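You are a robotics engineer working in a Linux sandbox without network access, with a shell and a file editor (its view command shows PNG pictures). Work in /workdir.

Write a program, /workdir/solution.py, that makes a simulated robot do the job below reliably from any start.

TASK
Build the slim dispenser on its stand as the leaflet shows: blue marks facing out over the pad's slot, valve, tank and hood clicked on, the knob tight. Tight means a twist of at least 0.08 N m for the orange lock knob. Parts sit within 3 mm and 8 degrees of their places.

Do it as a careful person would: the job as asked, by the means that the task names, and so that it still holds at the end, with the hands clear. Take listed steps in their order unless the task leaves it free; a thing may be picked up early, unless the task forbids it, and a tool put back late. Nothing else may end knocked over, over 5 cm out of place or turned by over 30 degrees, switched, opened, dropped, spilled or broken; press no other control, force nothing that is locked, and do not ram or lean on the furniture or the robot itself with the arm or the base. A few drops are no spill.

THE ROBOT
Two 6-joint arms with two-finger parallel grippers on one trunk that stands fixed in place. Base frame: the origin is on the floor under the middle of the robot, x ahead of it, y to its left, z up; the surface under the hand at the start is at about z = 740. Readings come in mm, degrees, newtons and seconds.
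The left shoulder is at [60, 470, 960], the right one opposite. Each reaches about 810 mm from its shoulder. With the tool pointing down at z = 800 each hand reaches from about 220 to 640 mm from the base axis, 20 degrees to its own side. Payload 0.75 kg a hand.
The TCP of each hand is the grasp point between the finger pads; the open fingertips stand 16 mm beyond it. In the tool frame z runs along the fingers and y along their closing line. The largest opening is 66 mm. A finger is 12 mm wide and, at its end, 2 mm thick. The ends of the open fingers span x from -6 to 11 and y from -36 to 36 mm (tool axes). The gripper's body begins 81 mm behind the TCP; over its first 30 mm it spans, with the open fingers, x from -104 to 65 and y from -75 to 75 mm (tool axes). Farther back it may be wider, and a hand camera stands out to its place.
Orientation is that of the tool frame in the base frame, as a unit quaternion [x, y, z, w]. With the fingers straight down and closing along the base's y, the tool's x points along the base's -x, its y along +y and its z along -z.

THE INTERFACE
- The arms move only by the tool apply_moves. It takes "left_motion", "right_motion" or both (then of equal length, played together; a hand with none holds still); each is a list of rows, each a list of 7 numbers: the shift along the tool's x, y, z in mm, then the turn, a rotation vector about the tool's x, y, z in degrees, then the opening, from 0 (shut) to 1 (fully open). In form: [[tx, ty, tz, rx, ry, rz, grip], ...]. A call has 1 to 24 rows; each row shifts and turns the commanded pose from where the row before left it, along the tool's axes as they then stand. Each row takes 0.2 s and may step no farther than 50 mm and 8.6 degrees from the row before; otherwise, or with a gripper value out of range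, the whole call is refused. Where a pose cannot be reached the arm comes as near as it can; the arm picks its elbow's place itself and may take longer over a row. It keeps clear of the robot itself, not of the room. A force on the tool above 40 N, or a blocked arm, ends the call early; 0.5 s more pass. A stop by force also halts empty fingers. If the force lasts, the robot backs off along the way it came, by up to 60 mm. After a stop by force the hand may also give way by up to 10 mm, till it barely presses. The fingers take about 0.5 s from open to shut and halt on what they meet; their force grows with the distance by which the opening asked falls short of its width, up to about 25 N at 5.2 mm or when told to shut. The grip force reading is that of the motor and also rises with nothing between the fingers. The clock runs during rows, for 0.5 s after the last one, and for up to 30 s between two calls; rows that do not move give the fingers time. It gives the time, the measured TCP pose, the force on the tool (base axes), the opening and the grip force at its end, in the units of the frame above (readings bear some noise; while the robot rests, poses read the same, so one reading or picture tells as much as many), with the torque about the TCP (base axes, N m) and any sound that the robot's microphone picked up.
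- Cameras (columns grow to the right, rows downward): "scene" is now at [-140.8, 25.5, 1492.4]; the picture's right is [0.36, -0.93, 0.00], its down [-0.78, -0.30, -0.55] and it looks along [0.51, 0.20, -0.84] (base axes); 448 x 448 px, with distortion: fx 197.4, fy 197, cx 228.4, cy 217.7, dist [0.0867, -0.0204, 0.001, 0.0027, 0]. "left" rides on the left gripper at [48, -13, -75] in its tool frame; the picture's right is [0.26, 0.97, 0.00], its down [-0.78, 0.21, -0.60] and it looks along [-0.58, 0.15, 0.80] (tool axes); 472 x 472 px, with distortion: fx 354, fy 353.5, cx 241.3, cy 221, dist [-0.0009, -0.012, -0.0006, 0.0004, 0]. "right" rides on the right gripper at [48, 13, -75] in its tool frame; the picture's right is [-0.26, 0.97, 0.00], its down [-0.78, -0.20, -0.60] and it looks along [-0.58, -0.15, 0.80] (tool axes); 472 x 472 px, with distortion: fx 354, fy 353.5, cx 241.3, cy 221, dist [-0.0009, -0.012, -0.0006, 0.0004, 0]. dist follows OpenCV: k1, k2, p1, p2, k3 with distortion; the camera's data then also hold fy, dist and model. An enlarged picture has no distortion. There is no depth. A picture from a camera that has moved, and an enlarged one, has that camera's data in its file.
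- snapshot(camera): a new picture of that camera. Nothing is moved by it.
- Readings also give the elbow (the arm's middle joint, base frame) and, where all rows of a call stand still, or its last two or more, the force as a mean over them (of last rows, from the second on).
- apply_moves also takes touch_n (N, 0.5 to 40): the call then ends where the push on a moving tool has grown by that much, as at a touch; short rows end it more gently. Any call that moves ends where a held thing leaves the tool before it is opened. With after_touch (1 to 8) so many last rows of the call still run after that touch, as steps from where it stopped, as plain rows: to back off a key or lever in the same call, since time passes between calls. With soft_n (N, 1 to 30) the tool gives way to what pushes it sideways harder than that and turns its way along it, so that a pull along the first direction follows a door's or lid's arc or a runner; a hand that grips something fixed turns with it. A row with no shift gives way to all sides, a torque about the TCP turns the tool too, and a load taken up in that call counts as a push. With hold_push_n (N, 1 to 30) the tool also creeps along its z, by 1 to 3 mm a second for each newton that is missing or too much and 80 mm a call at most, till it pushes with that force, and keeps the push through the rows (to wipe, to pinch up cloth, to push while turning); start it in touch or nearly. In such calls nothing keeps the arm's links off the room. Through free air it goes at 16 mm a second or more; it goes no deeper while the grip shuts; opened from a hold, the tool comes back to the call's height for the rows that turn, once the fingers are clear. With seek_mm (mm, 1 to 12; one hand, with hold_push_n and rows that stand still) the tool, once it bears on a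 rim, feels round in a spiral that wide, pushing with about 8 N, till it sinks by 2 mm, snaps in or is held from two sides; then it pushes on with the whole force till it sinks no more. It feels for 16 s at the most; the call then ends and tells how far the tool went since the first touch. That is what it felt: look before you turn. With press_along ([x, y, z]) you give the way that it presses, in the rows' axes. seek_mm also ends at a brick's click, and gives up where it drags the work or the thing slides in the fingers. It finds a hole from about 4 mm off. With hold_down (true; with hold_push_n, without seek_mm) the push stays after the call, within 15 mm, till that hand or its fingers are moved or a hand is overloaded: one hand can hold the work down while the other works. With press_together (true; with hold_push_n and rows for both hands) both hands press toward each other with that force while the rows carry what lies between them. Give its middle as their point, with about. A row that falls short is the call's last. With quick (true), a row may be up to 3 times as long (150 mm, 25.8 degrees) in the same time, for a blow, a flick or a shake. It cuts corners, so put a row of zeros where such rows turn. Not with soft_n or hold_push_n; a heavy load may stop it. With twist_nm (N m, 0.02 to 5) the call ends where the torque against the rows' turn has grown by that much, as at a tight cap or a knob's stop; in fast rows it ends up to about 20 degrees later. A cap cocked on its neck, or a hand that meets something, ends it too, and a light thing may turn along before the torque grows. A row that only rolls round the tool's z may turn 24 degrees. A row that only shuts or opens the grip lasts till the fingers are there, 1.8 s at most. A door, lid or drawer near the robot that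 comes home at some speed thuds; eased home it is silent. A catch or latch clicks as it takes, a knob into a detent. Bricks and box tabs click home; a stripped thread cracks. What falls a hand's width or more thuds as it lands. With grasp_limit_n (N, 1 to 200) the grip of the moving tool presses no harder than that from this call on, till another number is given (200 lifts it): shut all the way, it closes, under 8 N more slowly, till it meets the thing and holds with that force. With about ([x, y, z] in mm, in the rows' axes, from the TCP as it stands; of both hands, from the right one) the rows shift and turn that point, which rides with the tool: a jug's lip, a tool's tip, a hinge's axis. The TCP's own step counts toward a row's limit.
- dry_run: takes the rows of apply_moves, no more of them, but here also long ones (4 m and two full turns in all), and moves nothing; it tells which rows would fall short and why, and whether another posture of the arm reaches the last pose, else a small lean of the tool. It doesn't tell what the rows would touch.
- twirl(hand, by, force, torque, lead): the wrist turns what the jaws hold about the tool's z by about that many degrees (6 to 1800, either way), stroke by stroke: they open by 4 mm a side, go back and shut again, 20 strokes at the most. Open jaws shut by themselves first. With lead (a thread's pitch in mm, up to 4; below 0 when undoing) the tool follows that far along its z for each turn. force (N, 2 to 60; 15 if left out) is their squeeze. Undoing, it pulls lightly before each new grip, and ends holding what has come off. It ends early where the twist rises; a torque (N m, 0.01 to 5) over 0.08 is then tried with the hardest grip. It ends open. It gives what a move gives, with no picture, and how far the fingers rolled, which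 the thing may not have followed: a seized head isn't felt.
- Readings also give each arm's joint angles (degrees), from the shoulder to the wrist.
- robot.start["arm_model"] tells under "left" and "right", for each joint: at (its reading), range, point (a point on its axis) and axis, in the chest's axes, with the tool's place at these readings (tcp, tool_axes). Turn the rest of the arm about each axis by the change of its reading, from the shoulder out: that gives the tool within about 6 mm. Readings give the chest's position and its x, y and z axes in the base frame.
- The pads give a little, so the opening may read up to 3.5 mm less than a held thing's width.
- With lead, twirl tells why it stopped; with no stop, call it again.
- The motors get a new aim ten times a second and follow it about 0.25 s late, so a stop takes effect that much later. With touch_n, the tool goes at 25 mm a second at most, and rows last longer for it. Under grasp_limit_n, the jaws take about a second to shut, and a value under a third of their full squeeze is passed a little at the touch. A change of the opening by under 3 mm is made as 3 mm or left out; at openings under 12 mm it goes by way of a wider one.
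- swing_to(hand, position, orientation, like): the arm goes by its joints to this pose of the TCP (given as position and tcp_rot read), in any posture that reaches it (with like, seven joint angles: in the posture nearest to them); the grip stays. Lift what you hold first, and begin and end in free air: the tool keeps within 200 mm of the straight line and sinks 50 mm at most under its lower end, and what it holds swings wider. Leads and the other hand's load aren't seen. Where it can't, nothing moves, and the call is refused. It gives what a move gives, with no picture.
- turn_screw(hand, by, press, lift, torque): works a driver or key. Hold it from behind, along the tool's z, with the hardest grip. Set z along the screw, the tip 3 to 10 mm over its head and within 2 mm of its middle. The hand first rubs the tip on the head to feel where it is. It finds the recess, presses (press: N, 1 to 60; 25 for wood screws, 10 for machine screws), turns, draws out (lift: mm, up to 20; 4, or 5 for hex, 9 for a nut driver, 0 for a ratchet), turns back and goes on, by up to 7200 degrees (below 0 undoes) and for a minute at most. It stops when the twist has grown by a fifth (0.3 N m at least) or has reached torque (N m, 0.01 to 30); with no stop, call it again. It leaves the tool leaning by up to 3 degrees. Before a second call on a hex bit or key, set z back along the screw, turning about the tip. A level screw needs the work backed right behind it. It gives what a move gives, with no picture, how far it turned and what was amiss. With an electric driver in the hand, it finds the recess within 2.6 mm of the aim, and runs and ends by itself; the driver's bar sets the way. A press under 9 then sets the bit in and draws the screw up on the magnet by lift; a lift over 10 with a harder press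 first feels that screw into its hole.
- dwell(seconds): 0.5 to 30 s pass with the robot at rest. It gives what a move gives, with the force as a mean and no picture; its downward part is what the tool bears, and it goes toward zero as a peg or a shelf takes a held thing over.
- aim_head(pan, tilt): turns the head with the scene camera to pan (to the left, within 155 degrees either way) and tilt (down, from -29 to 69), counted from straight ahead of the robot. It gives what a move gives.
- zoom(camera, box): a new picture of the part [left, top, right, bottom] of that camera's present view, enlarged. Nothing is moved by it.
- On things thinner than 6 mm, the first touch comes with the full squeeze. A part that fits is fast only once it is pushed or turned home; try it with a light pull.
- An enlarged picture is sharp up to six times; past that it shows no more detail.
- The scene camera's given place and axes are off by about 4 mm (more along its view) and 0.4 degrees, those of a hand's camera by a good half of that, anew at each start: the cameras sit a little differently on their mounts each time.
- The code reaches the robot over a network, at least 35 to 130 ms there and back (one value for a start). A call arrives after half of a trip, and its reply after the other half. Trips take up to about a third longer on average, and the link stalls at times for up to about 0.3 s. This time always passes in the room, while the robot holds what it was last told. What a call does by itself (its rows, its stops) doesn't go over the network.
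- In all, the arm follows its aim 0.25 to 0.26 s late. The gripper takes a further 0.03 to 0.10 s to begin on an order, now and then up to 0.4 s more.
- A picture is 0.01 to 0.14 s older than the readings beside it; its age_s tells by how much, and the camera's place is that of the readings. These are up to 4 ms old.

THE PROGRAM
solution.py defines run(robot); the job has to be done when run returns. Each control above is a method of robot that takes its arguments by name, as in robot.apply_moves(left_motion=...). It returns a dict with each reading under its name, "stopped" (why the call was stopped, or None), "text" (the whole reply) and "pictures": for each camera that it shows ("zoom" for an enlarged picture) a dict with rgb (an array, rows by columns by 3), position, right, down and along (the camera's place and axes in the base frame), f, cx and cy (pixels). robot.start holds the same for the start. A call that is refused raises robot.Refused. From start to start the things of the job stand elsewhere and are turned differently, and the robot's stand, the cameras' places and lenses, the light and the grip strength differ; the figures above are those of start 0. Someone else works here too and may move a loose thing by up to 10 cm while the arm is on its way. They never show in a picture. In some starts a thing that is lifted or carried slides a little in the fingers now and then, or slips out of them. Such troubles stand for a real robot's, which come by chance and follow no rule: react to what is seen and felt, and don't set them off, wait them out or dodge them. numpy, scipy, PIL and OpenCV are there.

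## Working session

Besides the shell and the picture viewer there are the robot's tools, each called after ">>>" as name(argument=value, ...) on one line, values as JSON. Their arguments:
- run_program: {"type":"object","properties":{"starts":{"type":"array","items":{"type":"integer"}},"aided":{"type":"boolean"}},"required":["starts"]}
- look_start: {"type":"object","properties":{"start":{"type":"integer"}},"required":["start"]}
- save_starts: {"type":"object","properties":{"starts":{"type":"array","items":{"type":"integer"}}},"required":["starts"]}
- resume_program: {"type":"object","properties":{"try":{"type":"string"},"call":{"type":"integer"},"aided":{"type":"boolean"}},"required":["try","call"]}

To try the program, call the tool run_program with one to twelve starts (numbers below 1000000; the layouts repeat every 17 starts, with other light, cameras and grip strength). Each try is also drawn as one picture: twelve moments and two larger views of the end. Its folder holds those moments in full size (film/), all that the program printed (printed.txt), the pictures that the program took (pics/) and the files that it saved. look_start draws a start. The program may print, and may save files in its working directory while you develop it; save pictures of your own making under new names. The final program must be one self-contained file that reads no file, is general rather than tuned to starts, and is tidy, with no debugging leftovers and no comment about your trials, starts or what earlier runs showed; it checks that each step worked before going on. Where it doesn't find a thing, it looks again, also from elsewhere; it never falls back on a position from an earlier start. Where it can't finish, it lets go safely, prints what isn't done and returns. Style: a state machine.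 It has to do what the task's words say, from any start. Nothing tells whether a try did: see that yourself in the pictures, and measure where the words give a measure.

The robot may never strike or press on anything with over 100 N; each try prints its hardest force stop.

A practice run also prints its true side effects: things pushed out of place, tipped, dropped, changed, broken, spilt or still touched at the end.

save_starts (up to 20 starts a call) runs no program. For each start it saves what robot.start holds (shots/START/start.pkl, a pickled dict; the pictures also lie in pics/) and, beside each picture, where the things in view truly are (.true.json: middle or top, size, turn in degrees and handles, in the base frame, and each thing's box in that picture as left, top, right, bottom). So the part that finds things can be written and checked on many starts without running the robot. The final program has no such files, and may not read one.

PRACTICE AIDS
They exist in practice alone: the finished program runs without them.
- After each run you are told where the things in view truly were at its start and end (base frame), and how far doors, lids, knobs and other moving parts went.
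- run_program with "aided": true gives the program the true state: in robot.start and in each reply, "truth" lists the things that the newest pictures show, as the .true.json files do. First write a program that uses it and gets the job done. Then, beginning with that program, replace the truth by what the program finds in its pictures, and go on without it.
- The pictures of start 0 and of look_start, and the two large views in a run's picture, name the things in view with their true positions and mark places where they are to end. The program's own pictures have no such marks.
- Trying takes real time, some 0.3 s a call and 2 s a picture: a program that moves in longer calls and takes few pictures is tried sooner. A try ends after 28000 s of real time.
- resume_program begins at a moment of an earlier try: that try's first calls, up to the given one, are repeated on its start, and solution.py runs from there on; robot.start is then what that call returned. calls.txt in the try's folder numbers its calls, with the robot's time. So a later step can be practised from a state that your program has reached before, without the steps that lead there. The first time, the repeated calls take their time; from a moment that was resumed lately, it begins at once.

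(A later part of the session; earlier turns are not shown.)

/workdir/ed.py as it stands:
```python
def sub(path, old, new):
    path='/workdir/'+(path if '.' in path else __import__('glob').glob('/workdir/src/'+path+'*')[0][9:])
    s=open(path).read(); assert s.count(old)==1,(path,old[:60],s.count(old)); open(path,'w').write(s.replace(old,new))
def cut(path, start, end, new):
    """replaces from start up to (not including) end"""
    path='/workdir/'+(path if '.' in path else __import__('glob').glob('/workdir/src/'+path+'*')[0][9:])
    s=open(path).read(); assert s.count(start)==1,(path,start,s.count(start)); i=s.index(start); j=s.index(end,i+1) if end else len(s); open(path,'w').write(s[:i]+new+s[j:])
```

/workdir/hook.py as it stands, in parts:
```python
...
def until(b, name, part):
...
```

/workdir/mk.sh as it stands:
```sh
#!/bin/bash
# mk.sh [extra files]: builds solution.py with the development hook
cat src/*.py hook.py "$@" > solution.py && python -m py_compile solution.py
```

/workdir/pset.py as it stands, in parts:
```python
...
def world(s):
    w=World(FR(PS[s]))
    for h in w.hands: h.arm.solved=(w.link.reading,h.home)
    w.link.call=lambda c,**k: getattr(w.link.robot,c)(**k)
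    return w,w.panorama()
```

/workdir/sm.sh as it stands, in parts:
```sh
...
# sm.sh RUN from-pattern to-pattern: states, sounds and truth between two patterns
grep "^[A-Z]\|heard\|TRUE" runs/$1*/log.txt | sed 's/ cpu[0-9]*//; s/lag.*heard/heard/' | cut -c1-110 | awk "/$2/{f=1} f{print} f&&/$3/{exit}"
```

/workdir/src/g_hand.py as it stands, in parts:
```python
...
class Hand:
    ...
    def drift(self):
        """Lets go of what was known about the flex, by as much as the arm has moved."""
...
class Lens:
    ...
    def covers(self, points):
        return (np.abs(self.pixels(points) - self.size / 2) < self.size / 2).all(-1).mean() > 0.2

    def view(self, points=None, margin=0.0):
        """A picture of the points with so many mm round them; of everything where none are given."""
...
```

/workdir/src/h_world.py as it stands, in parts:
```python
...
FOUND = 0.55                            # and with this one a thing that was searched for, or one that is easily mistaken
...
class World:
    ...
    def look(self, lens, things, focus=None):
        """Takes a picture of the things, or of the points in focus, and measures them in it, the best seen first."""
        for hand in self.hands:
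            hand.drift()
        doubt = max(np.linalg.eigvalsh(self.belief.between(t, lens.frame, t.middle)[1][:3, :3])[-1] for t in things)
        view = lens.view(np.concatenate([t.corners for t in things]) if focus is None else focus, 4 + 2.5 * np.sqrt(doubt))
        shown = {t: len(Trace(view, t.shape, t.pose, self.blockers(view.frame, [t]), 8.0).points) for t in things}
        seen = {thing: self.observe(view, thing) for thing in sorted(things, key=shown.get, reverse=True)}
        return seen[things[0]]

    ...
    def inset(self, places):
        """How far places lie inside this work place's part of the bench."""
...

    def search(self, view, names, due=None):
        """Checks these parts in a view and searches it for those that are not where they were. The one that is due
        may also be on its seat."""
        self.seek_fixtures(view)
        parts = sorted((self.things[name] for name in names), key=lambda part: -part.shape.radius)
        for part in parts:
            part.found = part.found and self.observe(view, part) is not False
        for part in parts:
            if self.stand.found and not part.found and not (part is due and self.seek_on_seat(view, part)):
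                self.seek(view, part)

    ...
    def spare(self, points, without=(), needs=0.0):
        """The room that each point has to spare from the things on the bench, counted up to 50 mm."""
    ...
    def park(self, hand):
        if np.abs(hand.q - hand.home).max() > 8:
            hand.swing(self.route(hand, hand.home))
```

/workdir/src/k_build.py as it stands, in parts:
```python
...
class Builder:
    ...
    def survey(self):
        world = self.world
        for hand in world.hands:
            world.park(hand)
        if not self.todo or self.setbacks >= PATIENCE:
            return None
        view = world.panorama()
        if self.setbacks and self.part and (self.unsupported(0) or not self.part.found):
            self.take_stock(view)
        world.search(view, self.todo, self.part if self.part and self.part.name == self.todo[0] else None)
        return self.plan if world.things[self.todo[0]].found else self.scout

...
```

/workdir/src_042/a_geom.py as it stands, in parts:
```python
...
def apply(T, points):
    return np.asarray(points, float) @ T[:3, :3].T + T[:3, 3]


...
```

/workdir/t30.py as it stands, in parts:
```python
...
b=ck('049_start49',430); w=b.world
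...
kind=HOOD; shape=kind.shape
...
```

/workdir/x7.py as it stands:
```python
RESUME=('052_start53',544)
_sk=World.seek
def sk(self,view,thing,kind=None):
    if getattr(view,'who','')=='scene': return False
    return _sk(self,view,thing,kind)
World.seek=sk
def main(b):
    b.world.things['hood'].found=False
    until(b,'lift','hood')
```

View /tmp/a.png

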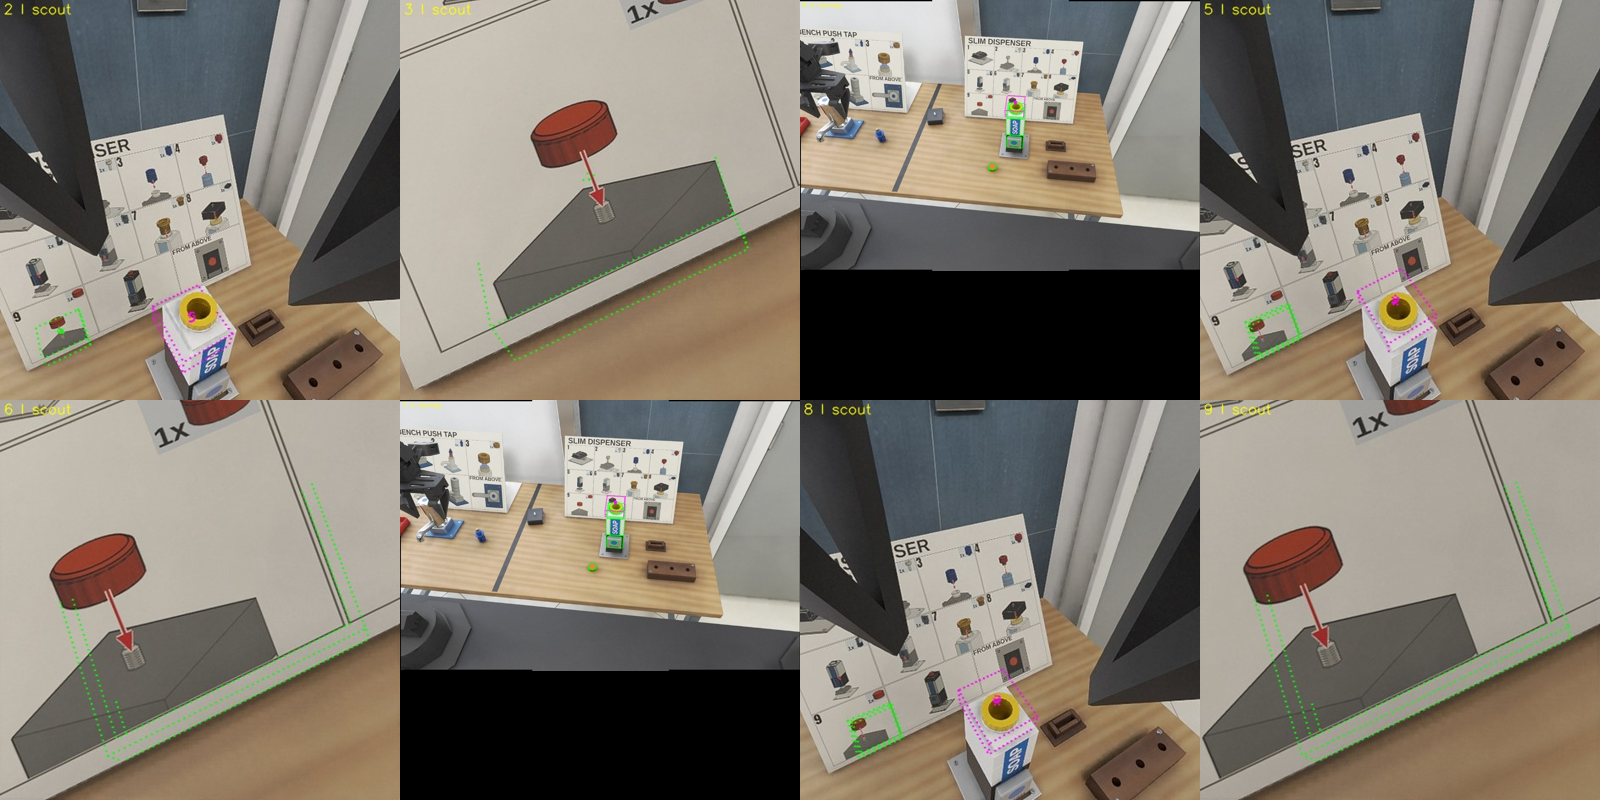

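```bash
cd /workdir && python - <<'E'
from ed import *
cut('k',"                hand.drift()\n                world.search(hand.lens.view()","                world.park(hand)\n            if due.found","""                if world.stand.found and hand.lens.covers(world.stand.corners):
                    world.look(hand.lens, [world.stand])
                hand.drift()
                world.search(hand.lens.view(), [due.name], due)
                due.found = bool(due.found and world.look(hand.lens, [due]) and due.scores[hand.camera] > FOUND)
""")
E
./mk.sh x7.py
```

```text
(no output)
```

>>> resume_program(try="052_start53", call=544, aided=true)

```text
start 53: the program ran to its end; ended at 745 s after 104 calls; force stops 0; side effects: sd hood is still touched; picture: runs/055_start53/film.png
truly, at the start (base frame, mm): white nozzle middle [371.0, 28.0, 760.0], turned 140.0 degrees; blue pump middle [375.0, -150.0, 784.0], turned -90.0 degrees; grey push pad middle [485.0, -105.0, 775.0], turned -90.0 degrees; yellow strainer middle [548.0, -35.0, 758.0], turned 92.0 degrees; red valve middle [375.0, -200.0, 776.0], turned -90.0 degrees; dispenser tank body middle [491.0, 191.0, 768.0], turned 64.0 degrees; tank hood middle [577.0, 357.0, 757.0], turned -77.0 degrees; orange lock knob middle [370.0, 106.0, 747.0], turned 50.0 degrees
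truly, at the end (base frame, mm): grey push pad middle [429.0, 40.0, 807.0], turned -91.0 degrees; yellow strainer middle [470.0, 41.0, 919.0], turned 86.0 degrees; dispenser tank body middle [470.0, 40.0, 852.0], turned -89.0 degrees; tank hood middle [578.0, 356.0, 758.0], turned -77.0 degrees; orange lock knob middle [370.0, 106.0, 747.0], turned 50.0 degrees; blue cartridge middle [450.0, 520.0, 772.0], turned -90.0 degrees; dispenser leaflet middle [695.0, 38.0, 873.0], turned -90.0 degrees; push tap leaflet middle [689.0, 690.0, 873.0], turned -90.0 degrees; chrome push cap middle [490.0, 690.0, 861.0], turned -90.0 degrees
truly, parts that move: light switch rocker turns from -7 (shut) to 7 (open) degrees: 7 at the start, 7 to 7 on the way, 7 at the end
snaps 3 pops 1 unheard 0 twists [] strokes 0 0
SETBACKS | plan:no hand can take the hood | plan:no hand can take the hood | approach:the hood is not where it was
```

```bash
cd /workdir && grep "^[A-Z]\|seek\|hood s\|stand" runs/055_start53/log.txt | cut -c1-150 | head -50
```

```text
RESUMED survey
SURVEY cpu0 #544
SCOUT cpu1 #552
      2 None stand 
      seek hood True (np.float64(0.63), array([631.6, 183.8, 757. ]), array([-0.,  0.,  1.]))
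      4 True hood s=0.46 p=1.00 v=0.42 d=[-1.4  0.8  3.6  0.  -1.6  0.5]  at[622.8 185.1 757. ]
      seek hood False (np.float32(0.26), array([ 246.8, -204.9,  767.9]), array([-1.,  0.,  0.]))
      seek hood False (np.float32(0.48), array([ 245.2, -199.1,  772.2]), array([-1. ,  0. ,  0.1]))
      6 True stand s=0.75 p=1.00 v=0.23 d=[-0.9  0.3  1.4  0.4 -0.1 -0.3] 
      seek hood True (np.float64(0.61), array([460.8,  35.9, 757. ]), array([ 0., -0.,  1.]))
      8 True hood s=0.84 p=1.00 v=0.32 d=[ 0.2  0.5 -0.3 -0.1  0.2 -0.2]  at[461.   36.3 757. ]
PLAN cpu15 #568
SETBACK no hand can take the hood
RECOVER cpu24 #568
SURVEY cpu24 #568
SCOUT cpu25 #574
      seek hood False (0.33, array([ 243.6, -203. ,  767.9]), array([-1.,  0.,  0.]))
      seek hood False (0.37, array([ 244.6, -197.5,  772.7]), array([-1. ,  0. ,  0.1]))
      11 True stand s=0.71 p=1.00 v=0.26 d=[ 0.1  0.9 -0.1  0.5 -0.1  0.2] 
      seek hood False (np.float32(0.49), array([456.8,  65. , 757. ]), array([-0.,  0.,  1.]))
      seek hood True (0.76, array([455.9,  64.3, 768.6]), array([0. , 0.4, 0.9]))
      13 True hood s=0.73 p=0.97 v=0.75 d=[ 0.1 -0.1 -1.1  0.2  0.1  0.3]  at[456.   64.3 767.8]
PLAN cpu34 #584
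SETBACK no hand can take the hood
RECOVER cpu44 #584
SURVEY cpu44 #584
SCOUT cpu46 #590
      seek hood False (np.float64(0.23), array([ 493.3, -106.5,  767.9]), array([ 1. , -0.1,  0. ]))
      16 True stand s=0.73 p=1.00 v=0.21 d=[ 0.2 -0.6  0.3  0.  -0.1  0.1] 
      seek hood True (0.8, array([233.5, 129.6, 772.9]), array([ 0.3, -1. ,  0. ]))
      18 True hood s=0.78 p=1.00 v=0.61 d=[-0.2  0.1  0.  -0.1  0.  -0.1]  at[233.3 129.7 772.9]
PLAN cpu55 #600
APPROACH hood left 56 35 2.4 seat cpu55 #600
      19 False hood s=0.06 p=0.73 v=0.94 d=[-1.2 -0.  -0.2 -0.1  0.   0.8]  at[233.3 129.7 772.9]
SETBACK the hood is not where it was
RECOVER cpu55 #603
SURVEY cpu55 #603
SCOUT cpu57 #610
      21 None stand s=0.28 p=1.00 v=0.20 d=[-6.3 10.4 -4.9  0.8  0.8 -0.5] 
      seek hood True (0.7, array([621.7, 192. , 757. ]), array([-0., -0.,  1.]))
      23 False hood s=0.31 p=0.94 v=0.58 d=[ 1.3 -0.5 -1.4  0.   0.3  0.5]  at[621.1 191.8 757. ]
      seek hood False (np.float64(0.21), array([ 493.8, -103. ,  767.9]), array([1. , 0.1, 0. ]))
      25 True stand s=0.74 p=1.00 v=0.24 d=[-0.9 -0.3  0.5  0.6 -0.  -0.2] 
      seek hood False (0.46, array([249.4, 124.8, 772.9]), array([1. , 0.3, 0. ]))
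      seek hood False (0.52, array([246.1, 123.8, 775.6]), array([0.9, 0.3, 0.2]))
      27 True stand s=0.65 p=0.97 v=0.47 d=[-1.4 -2.6 -1.3 -0.2  0.3 -0.1] 
      seek hood False (np.float64(0.39), array([238.6, 288.6, 756.8]), array([ 0.2,  0.2, -1. ]))
      seek hood False (np.float64(0.41), array([239.8, 289.6, 762.3]), array([ 0.4,  0.3, -0.9]))
      29 None stand 
      seek hood True (0.86, array([584.6, 354.2, 757. ]), array([-0., -0.,  1.]))
```

```bash
cd /workdir && python - <<'E'
from ed import *
sub('k',"""                due.found = bool(due.found and world.look(hand.lens, [due]) and due.scores[hand.camera] > FOUND)
""","""                due.found = due.found and world.credible(hand.lens, due)
""")
sub('h',"""    def search(self, view, names, due=None):""","""    def credible(self, lens, part):
        \"\"\"Whether a find also shows clearly in a closer look, and lies where there is room for it.\"\"\"
        if not self.look(lens, [part]) or part.scores[lens.frame] < FOUND:
            return False
        points = apply(part.pose, part.kind.surface)
        return part.parent is self.stand or min(self.spare(points, [part]).min(), self.inset(points).min()) > -4

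    def search(self, view, names, due=None):""")
E
sed -n 1,139p src/f_belief.py; cat > x7.py <<'E'
RESUME=('052_start54',446)
def main(b):
    b.unseen=1
    until(b,'survey','knob')
E
./mk.sh x7.py
```

```text
# --------------------------------------------------------------------------- what is known, and how well

def lever(arm):
    """Carries a shift and turn over to a point that lies `arm` away."""
    M = np.eye(6)
    M[:3, 3:] = np.radians(np.cross(arm, np.eye(3)))
    return M


def spread(mm, degrees):
    return np.diag(np.r_[np.ones(3) * mm, np.ones(3) * degrees] ** 2)


class Belief:
    """One Kalman filter over the errors of all frames: cameras, joints, tools and things."""

    def __init__(self):
        self.frames, self.cover = [], np.zeros((0, 0))

    def enrol(self, frame, cover):
        self.frames.append(frame)
        self.cover = np.pad(self.cover, (0, 6))
        self.cover[-6:, -6:] = cover
        return slice(len(self.cover) - 6, len(self.cover))

    def slopes(self, frame, pivot):
        """How a frame shifts and turns at the pivot with each of the errors."""
        J = np.zeros((6, len(self.cover)))
        while isinstance(frame, Frame):
            J[:, frame.slot] = frame.slopes(pivot)
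            frame = frame.parent
        return J

    def between(self, frame, other, pivot):
        J = self.slopes(frame, pivot) - self.slopes(other, pivot)
        return J, J @ self.cover @ J.T

    def absorb(self, frame, view, shape, fit):
        """Takes in a fit of the shape that belongs to the frame."""
        middle = apply(fit.pose, shape.middle)
        ray, depth = unit(middle - view.eye), np.linalg.norm(middle - view.eye)
        floor = spread(0.15, np.degrees(0.15 / shape.radius))
        floor[:3, :3] += np.outer(ray, ray) * (0.12 * depth / shape.radius) ** 2
        damping = np.linalg.inv(np.eye(6) + fit.weight @ floor)
        weight, pull = damping @ fit.weight, damping @ fit.pull
        J, cover = self.between(frame, view.frame, middle)
        gain = self.cover @ J.T @ np.linalg.inv(np.eye(6) + weight @ cover)
        seen, done = inv(view.camera) @ fit.pose, np.zeros(len(self.cover))
        for _ in range(3):
            step = gain @ (weight @ (change(shape, frame.pose, view.camera @ seen) + J @ done) + pull) - done
            for each in self.frames:
                each.correct(step[each.slot])
            done += step
        self.cover -= gain @ weight @ J @ self.cover
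        self.cover = (self.cover + self.cover.T) / 2


class Frame:
    """A pose relative to a parent (None: the base frame) whose error the belief tracks, in its own axes."""

    def __init__(self, belief, local, parent, cover):
        self.belief, self.local, self.parent = belief, local, parent
        self.slot = belief.enrol(self, cover)

    @property
    def pose(self):
        return self.local if self.parent is None else self.parent.pose @ self.local

    def slopes(self, pivot):
        T = self.pose
        return lever(pivot - T[:3, 3]) @ np.kron(np.eye(2), T[:3, :3])

    def correct(self, step):
        self.local = self.local @ pose(step[:3], turn(step[3:]))

    def loosen(self, cover, pivot):
        """Adds doubt, given in the base frame's axes about the pivot."""
        own = np.linalg.inv(self.slopes(pivot))
        self.belief.cover[self.slot, self.slot] += own @ cover @ own.T

    def fade(self, share):
        self.belief.cover[self.slot] *= share
        self.belief.cover[:, self.slot] *= share

    def hang_on(self, parent):
        """Makes the frame go along with another parent from now on."""
        T, belief = self.pose, self.belief
        rows = np.linalg.solve(self.slopes(T[:3, 3]), belief.between(self, parent, T[:3, 3])[0])
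        belief.cover[self.slot] = rows @ belief.cover
        belief.cover[:, self.slot] = belief.cover @ rows.T
        self.parent, self.local = parent, T if parent is None else inv(parent.pose) @ T


class Joints(Frame):
    """The tool as the joint readings place it, once each joint's own offset is added."""

    def __init__(self, belief, arm):
        super().__init__(belief, None, None, np.diag([1.0, 1.0, 1.5, 2.5, 2.5, 2.5]) ** 2)
        self.arm, self.offsets, self.known = arm, np.zeros(6), (None, None)

    @property
    def pose(self):
        q = self.arm.q + self.offsets
        if not np.array_equal(q, self.known[0]):
            self.known = q, self.arm.chain.tool(q)
        return self.known[1]

    def slopes(self, pivot):
        return lever(pivot - self.pose[:3, 3]) @ self.arm.chain.jacobian(self.arm.q + self.offsets)

    def correct(self, step):
        self.offsets = self.offsets + step


class Thing(Frame):
    def __init__(self, belief, name, kind):
        super().__init__(belief, np.eye(4), None, np.zeros((6, 6)))
        self.name, self.kind, self.shape, self.found = name, kind, kind.shape, False
        self.misses = 0                 # the number of views in a row that should have shown it and did not
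        self.scores = {}                # how well it last fitted in each camera
        self.marked = False             # whether its blue mark has been seen

    @property
    def middle(self):
        return apply(self.pose, self.shape.middle)

    @property
    def corners(self):
        low, high = self.shape.low, self.shape.high
        return apply(self.pose, [(x, y, z) for x in (low[0], high[0]) for y in (low[1], high[1]) for z in (low[2], high[2])])

    def put(self, T, cover, parent=None):
        """Forgets what was known and starts anew from this pose."""
        self.parent, self.local, self.found = parent, T if parent is None else inv(parent.pose) @ T, True
        self.misses = 0
        self.fade(0.0)
        self.loosen(cover, self.middle)
```

>>> resume_program(try="052_start54", call=446, aided=true)

```text
start 54: the program ran to its end; ended at 628 s after 184 calls; force stops 0; side effects: none; picture: runs/056_start54/film.png
truly, at the start (base frame, mm): white nozzle middle [583.0, -214.0, 760.0], turned 34.0 degrees; blue pump middle [425.0, -200.0, 784.0], turned -90.0 degrees; grey push pad middle [535.0, -155.0, 775.0], turned -90.0 degrees; yellow strainer middle [414.0, -81.0, 758.0], turned 160.0 degrees; red valve middle [425.0, -250.0, 776.0], turned -90.0 degrees; dispenser tank body middle [376.0, 305.0, 768.0], turned -2.0 degrees; tank hood middle [507.0, 302.0, 757.0], turned 7.0 degrees; orange lock knob middle [357.0, 119.0, 747.0], turned 76.0 degrees
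truly, at the end (base frame, mm): grey push pad middle [479.0, -10.0, 807.0], turned -90.0 degrees; yellow strainer middle [519.0, -10.0, 919.0], turned -124.0 degrees; dispenser tank body middle [520.0, -10.0, 852.0], turned -90.0 degrees; tank hood middle [520.0, -10.0, 935.0], turned 90.0 degrees; orange lock knob middle [357.0, 119.0, 747.0], turned 76.0 degrees; dispenser leaflet middle [703.0, 81.0, 873.0], turned -83.0 degrees; blue cartridge middle [500.0, 470.0, 772.0], turned -90.0 degrees; chrome push cap middle [540.0, 640.0, 861.0], turned -90.0 degrees; light switch rocker middle [885.0, -150.0, 1193.0], turned to 7.0 degrees (shut -7.0, open 7.0)
truly, parts that move: light switch rocker turns from -7 (shut) to 7 (open) degrees: 7 at the start, 7 to 7 on the way, 7 at the end
snaps 4 pops 1 unheard 0 twists [] strokes 0 0
SETBACKS | carry:the hood does not show in the fingers
```

```bash
cd /workdir && grep -v "stock" runs/052_start53/log.txt | sed -n '/^APPROACH strainer/,/^VERIFY strainer/p' | grep "^[A-Z]\|strainer s\|SLID\|heard" | sed 's/ cpu[0-9]*//; s/ d=\[[^]]*\]//; s/ p=[0-9.]*//' | cut -c1-150 | head -90
```

```text
APPROACH strainer right 40.6 45 1.0 seat #344
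      126 True strainer s=0.72 v=0.90  at[556.5 -36.1 758.5]
GRASP #348
      127 True strainer s=0.72 v=1.00  at[556.4 -36.1 758.5]
      128 True strainer s=0.72 v=1.00  at[556.5 -36.  758.5]
      129 True strainer s=0.71 v=1.00  at[556.5 -35.9 758.5]
      130 True strainer s=0.72 v=0.96  at[557.  -36.8 759.3] inhand[ 0.4  0.1 -1. ] [-0.   0.2 -0.3]
LIFT #357
      131 True strainer s=0.72 v=0.96  at[557.4 -36.8 791. ] inhand[ 0.4  0.1 -1.2] [0.4 0.1 0. ]
CARRY #359
      132 True strainer s=0.73 v=0.96  seat[ 0.7  1.3 56.9] [  0.7   0.5 -57.2] inhand[ 0.3  0.  -0. ] [0.  0.2 0.1]
      133 True strainer s=0.68 v=0.96  seat[ 0.8  1.4 56.8] [  0.7   0.5 -57.2] inhand[0.2 0.  0.1] [0.  0.2 0.1]
ALIGN strainer right 40.3 45 0.4 seat #363
      134 True strainer s=0.58 v=0.94  seat[ 7.1  6.9 58.1] [  0.7   0.4 -57.1] inhand[0.1 0.  0.4] [0.  0.2 0.1]
      135 True strainer s=0.69 v=0.96  seat[ 7.1  6.9 58.1] [  0.7   0.4 -57.1] inhand[0.1 0.  0.3] [0.  0.2 0.1]
      SLID strainer 0.4 0.64 [-5.6 -0.5 -0.2  0.1 -1.1 -0.4]
      136 True strainer s=0.64 v=0.75  seat[-3.8 -4.7 41. ] [  0.6  -0.4 -57.6] inhand[ 5.7  0.  -3.7] [ 0.6 -0.2 -0.2]
      SLID strainer 0.42 0.69 [ 7.4  2.5 -2.2  0.9 -1.5  1.3]
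      137 True strainer s=0.69 v=0.95  seat[ 4.9  0.6 41.2] [  1.3   0.1 -57.6] inhand[-1.4 -0.2  3.3] [ 0.1 -0.6  0.4]
      138 True strainer s=0.51 v=0.83 (rematched)  seat[-4.  -0.8 35.7] [  1.4   0.6 -60.5] inhand[-1.   0.4  2.1] [ 2.1 -0.5  2.5]
      139 True strainer s=0.69 v=0.96  seat[-4.1 -1.  35.7] [  1.4   0.6 -58.9] inhand[-0.9  0.1  2.1] [ 0.8 -0.5  1.5]
      SLID strainer 0.5 0.58 [-6.1 -4.2 -0.2  1.   0.6  0.5]
      140 True strainer s=0.58 v=0.89  seat[-7.5 -3.7 34.7] [  2.    2.3 -56.5] inhand[ 4.3 -0.2 -3.2] [-0.8 -0.5  2.4]
      SLID strainer 0.54 0.73 [ 2.7  1.5 -0.8 -0.3 -0.8  3.4]
      141 True strainer s=0.73 v=0.96  seat[-3.  -2.1 35.2] [  0.2   0.7 -56.6] inhand[ 0.3 -0.1  0. ] [0.8 0.2 0.9]
      142 True strainer s=0.70 v=0.79  seat[-3.7  0.2 30.5] [  1.7   1.4 -58.2] inhand[ 1.1  0.3 -1.6] [ 1.5 -0.3  2.4]
      143 True strainer s=0.71 v=0.96  seat[-3.7  0.2 30.5] [  1.5   1.3 -57. ] inhand[ 0.8  0.1 -1.1] [ 0.7 -0.1  1.3]
INSERT strainer [ 0.8 29.7  1. ] 2 0 #381
      144 True strainer s=0.74 v=0.96  seat[ 1.1 -0.1 29.4] [  1.6   0.4 -57.1] inhand[ 0.3 -0.  -0.2] [1.  0.1 1. ]
      145 True strainer s=0.68 v=0.82  seat[ 0.1  0.1 29.8] [  2.4   0.9 -56.7] inhand[ 0.6  0.  -0.9] [ 0.4 -0.2  1.1]
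      146 True strainer s=0.71 v=0.96  seat[ 0.2  0.1 29.8] [  2.3   0.8 -56.5] inhand[ 0.5  0.  -0.7] [ 0.4 -0.1  0.8]
ALIGN strainer right 40.3 45 0.4 seat #390
      147 True strainer s=0.65 v=0.81  seat[-0.1 -1.5 31.1] [  2.    0.9 -56.8] inhand[ 0.5  0.  -0.8] [ 0.2 -0.1  0.8]
      148 True strainer s=0.72 v=0.96  seat[-0.1 -1.5 31.1] [  2.    0.9 -56.7] inhand[ 0.5 -0.  -0.6] [ 0.2 -0.1  0.7]
      149 True strainer s=0.66 v=0.81  seat[-0.4 -1.2 31.9] [  2.    1.1 -56.6] inhand[ 0.5 -0.  -0.7] [ 0.2 -0.1  0.6]
      150 True strainer s=0.72 v=0.96  seat[-0.3 -1.2 31.9] [  2.    1.1 -56.6] inhand[ 0.4 -0.  -0.5] [ 0.2 -0.   0.6]
INSERT strainer [ 1.2 33.1  1.6] 2 0 #398
      151 True strainer s=0.72 v=0.96  seat[ 2.4 -1.5 29. ] [  2.6   0.6 -56.4] inhand[ 0.2  0.  -0. ] [0.3 0.2 0.4]
      152 True strainer s=0.67 v=0.82  seat[ 1.9 -1.5 29.2] [  2.9   0.9 -56.3] inhand[ 0.4  0.  -0.3] [0.1 0.1 0.6]
      153 True strainer s=0.71 v=0.97  seat[ 1.9 -1.5 29.1] [  2.9   0.8 -56.3] inhand[ 0.4 -0.  -0.2] [0.1 0.1 0.4]
ALIGN strainer right 40.3 45 0.4 seat #407
      154 True strainer s=0.54 v=0.90 (rematched)  seat[ 1.8 -2.4 32.8] [  2.5   0.9 -56.6] inhand[ 0.3 -0.  -0.2] [0.1 0.1 0.3]
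      155 True strainer s=0.71 v=0.96  seat[ 1.8 -2.4 32.8] [  2.4   0.8 -56.6] inhand[ 0.3 -0.1 -0.1] [0.1 0.1 0.3]
      156 True strainer s=0.67 v=0.82  seat[ 1.6 -2.4 33.2] [  1.1   0.8 -57.2] inhand[ 0.3 -0.  -0.2] [-0.1  0.1  0.2]
      157 True strainer s=0.68 v=0.96  seat[ 1.6 -2.4 33.2] [  1.1   0.8 -57.4] inhand[ 0.3 -0.  -0.1] [-0.   0.1  0.3]
      158 True strainer s=0.61 v=0.83  seat[ 0.6 -0.7 30.5] [  0.9   0.7 -57.3] inhand[ 0.3 -0.  -0.1] [0.  0.1 0.3]
      159 True strainer s=0.72 v=0.96  seat[ 0.6 -0.7 30.5] [  0.9   0.7 -57.3] inhand[ 0.3 -0.  -0.1] [0.  0.1 0.3]
INSERT strainer [ 0.8 30.8  0.3] 2 0 #415
      160 True strainer s=0.71 v=0.96  seat[ 0.6 -1.2 28.6] [  0.9   0.5 -57.2] inhand[ 0.2 -0.   0. ] [0.1 0.1 0.2]
      161 True strainer s=0.61 v=0.82  seat[ 0.7 -1.1 28.8] [  1.2   0.4 -57.4] inhand[ 0.2 -0.  -0.1] [ 0.1 -0.   0.4]
      162 True strainer s=0.72 v=0.96  seat[ 0.7 -1.1 28.8] [  1.2   0.4 -57.4] inhand[ 0.2 -0.1 -0. ] [0.1 0.  0.3]
ALIGN strainer right 40.3 45 0.4 seat #424
      163 True strainer s=0.64 v=0.82  seat[ 1.1 -1.8 31.6] [  0.9   0.4 -57.9] inhand[ 0.2 -0.1 -0.1] [ 0.2 -0.   0.4]
      164 True strainer s=0.72 v=0.97  seat[ 1.1 -1.9 31.6] [  0.9   0.4 -58.1] inhand[ 0.2 -0.1 -0. ] [0.4 0.  0.5]
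      165 True strainer s=0.63 v=0.83  seat[ 0.6 -1.  30.4] [  1.2   0.3 -57.8] inhand[ 0.2 -0.1 -0. ] [ 0.4 -0.   0.6]
      166 True strainer s=0.70 v=0.96  seat[ 0.6 -1.  30.4] [  1.2   0.3 -58. ] inhand[ 0.2 -0.1 -0. ] [0.5 0.  0.6]
INSERT strainer [ 0.5 30.7  0.5] 2 0 #429
      167 True strainer s=0.73 v=0.96  seat[ 0.7 -0.5 28.8] [  1.4   0.  -57.3] inhand[ 0.2 -0.   0. ] [0.2 0.1 0.4]
      168 True strainer s=0.62 v=0.83  seat[ 0.8 -0.3 28.8] [  1.6   0.1 -57.4] inhand[ 0.2 -0.   0.1] [0.2 0.1 0.5]
      169 True strainer s=0.73 v=0.96  seat[ 0.8 -0.4 28.8] [  1.5   0.1 -57.5] inhand[ 0.2 -0.1  0.1] [0.3 0.1 0.5]
ALIGN strainer right 40.3 45 0.4 seat #438
      170 True strainer s=0.60 v=0.82  seat[ 0.1 -0.2 33. ] [  1.1   0.  -57.6] inhand[ 0.2 -0.1  0. ] [0.5 0.  0.7]
      171 True strainer s=0.72 v=0.96  seat[ 0.1 -0.2 33. ] [  1.1   0.  -57.5] inhand[ 0.2 -0.1  0. ] [0.5 0.1 0.6]
      172 True strainer s=0.64 v=0.82  seat[-0.3 -0.3 29.5] [  1.3  -0.1 -57.4] inhand[ 0.3 -0.1  0. ] [0.5 0.  0.7]
      173 True strainer s=0.72 v=0.96  seat[-0.3 -0.3 29.5] [  1.3  -0.1 -57.5] inhand[ 0.3 -0.1  0. ] [0.6 0.1 0.7]
INSERT strainer [ 1.2 30.7  0.8] 2 0 #444
      174 True strainer s=0.73 v=0.97  seat[ 2.  -0.3 28.6] [  2.1  -1.  -56.7] inhand[-0.4 -0.4  1.1] [ 0.4 -0.2 -0. ]
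      175 True strainer s=0.62 v=0.84  seat[ 1.3 -0.5 29. ] [  2.4  -1.  -56.9] inhand[-0.2 -0.3  0.4] [ 0.5 -0.4  0.2]
      176 True strainer s=0.73 v=0.97  seat[ 1.3 -0.5 29. ] [  2.3  -1.  -56.8] inhand[-0.2 -0.4  0.6] [ 0.5 -0.3  0.1]
ALIGN strainer right 40.3 45 0.4 seat #453
      177 True strainer s=0.64 v=0.83  seat[ 0.4 -1.3 32.4] [  1.9  -0.9 -57.3] inhand[-0.2 -0.4  0.5] [ 0.5 -0.4  0.1]
      178 True strainer s=0.71 v=0.96  seat[ 0.3 -1.3 32.3] [  1.8  -0.8 -57.4] inhand[-0.1 -0.3  0.5] [ 0.6 -0.3  0.3]
      179 True strainer s=0.67 v=0.83  seat[-0.5  1.6 34. ] [  1.2   0.5 -57.1] inhand[-0.1 -0.3  0.5] [ 0.6 -0.3  0.4]
      180 True strainer s=0.71 v=0.96  seat[-0.5  1.6 34. ] [  1.2   0.5 -57.1] inhand[-0.  -0.3  0.4] [ 0.6 -0.2  0.4]
      181 True strainer s=0.63 v=0.83  seat[ 1.6 -0.7 29.9] [  1.1   0.7 -57.1] inhand[-0.  -0.3  0.4] [ 0.6 -0.2  0.4]
      182 True strainer s=0.72 v=0.96  seat[ 1.6 -0.7 29.9] [  1.1   0.7 -57.1] inhand[-0.  -0.3  0.4] [ 0.6 -0.1  0.5]
INSERT strainer [ 1.3 30.1  0.4] 2 0 #461
      183 True strainer s=0.73 v=0.96  seat[ 1.9 -0.9 28.7] [  1.2   0.8 -57.3] inhand[ 0.2 -0.1  0.1] [0.7 0.2 0.8]
      184 True strainer s=0.63 v=0.83  seat[ 2.2 -1.  28.8] [  1.3   0.7 -57.3] inhand[ 0.1 -0.1  0.2] [0.7 0.1 0.9]
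      185 True strainer s=0.73 v=0.96  seat[ 2.2 -1.  28.8] [  1.2   0.7 -57.3] inhand[ 0.1 -0.1  0.2] [0.7 0.1 0.8]
ALIGN strainer right 40.3 45 0.4 seat #470
      186 True strainer s=0.67 v=0.83  seat[ 3.3 -1.2 33.1] [  1.3   0.8 -57.9] inhand[ 0.1 -0.2  0.3] [0.8 0.1 1. ]
      187 True strainer s=0.70 v=0.96  seat[ 3.3 -1.2 33.1] [  1.3   0.8 -58. ] inhand[ 0.1 -0.2  0.3] [0.9 0.1 1.1]
      188 True strainer s=0.64 v=0.83  seat[ 1.1 -2.1 32.4] [  0.5   0.7 -58.1] inhand[ 0.1 -0.2  0.3] [0.9 0.1 1. ]
      189 True strainer s=0.71 v=0.96  seat[ 1.1 -2.1 32.4] [  0.5   0.7 -58. ] inhand[ 0.1 -0.2  0.3] [0.8 0.1 1. ]
INSERT strainer [ 0.7 32.6  0.3] 2 0 #475
      190 True strainer s=0.71 v=0.96  seat[ 0.4 -1.1 29.1] [  1.3   0.7 -57.7] inhand[ 0.2 -0.1  0.1] [0.9 0.2 1.1]
      191 True strainer s=0.62 v=0.84  seat[ 0.7 -1.  29. ] [  1.4   0.5 -57.8] inhand[ 0.1 -0.2  0.3] [1.  0.  1.1]
      192 True strainer s=0.72 v=0.96  seat[ 0.7 -1.  29. ] [  1.3   0.5 -57.7] inhand[ 0.2 -0.2  0.3] [1.  0.1 1.1]
ALIGN strainer right 40.3 45 0.4 seat #484
```

```bash
cd /workdir && wc -l src/*.py && cat mk.sh && cat x7.py
```

```text
   229 src/a_geom.py
   162 src/b_things.py
   331 src/c_vision.py
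    71 src/d_kin.py
   166 src/e_arm.py
   139 src/f_belief.py
   180 src/g_hand.py
   287 src/h_world.py
   275 src/i_plan.py
   501 src/k_build.py
  2341 total
#!/bin/bash
# mk.sh [extra files]: builds solution.py with the development hook
cat src/*.py hook.py "$@" > solution.py && python -m py_compile solution.py
RESUME=('052_start54',446)
def main(b):
    b.unseen=1
    until(b,'survey','knob')
```

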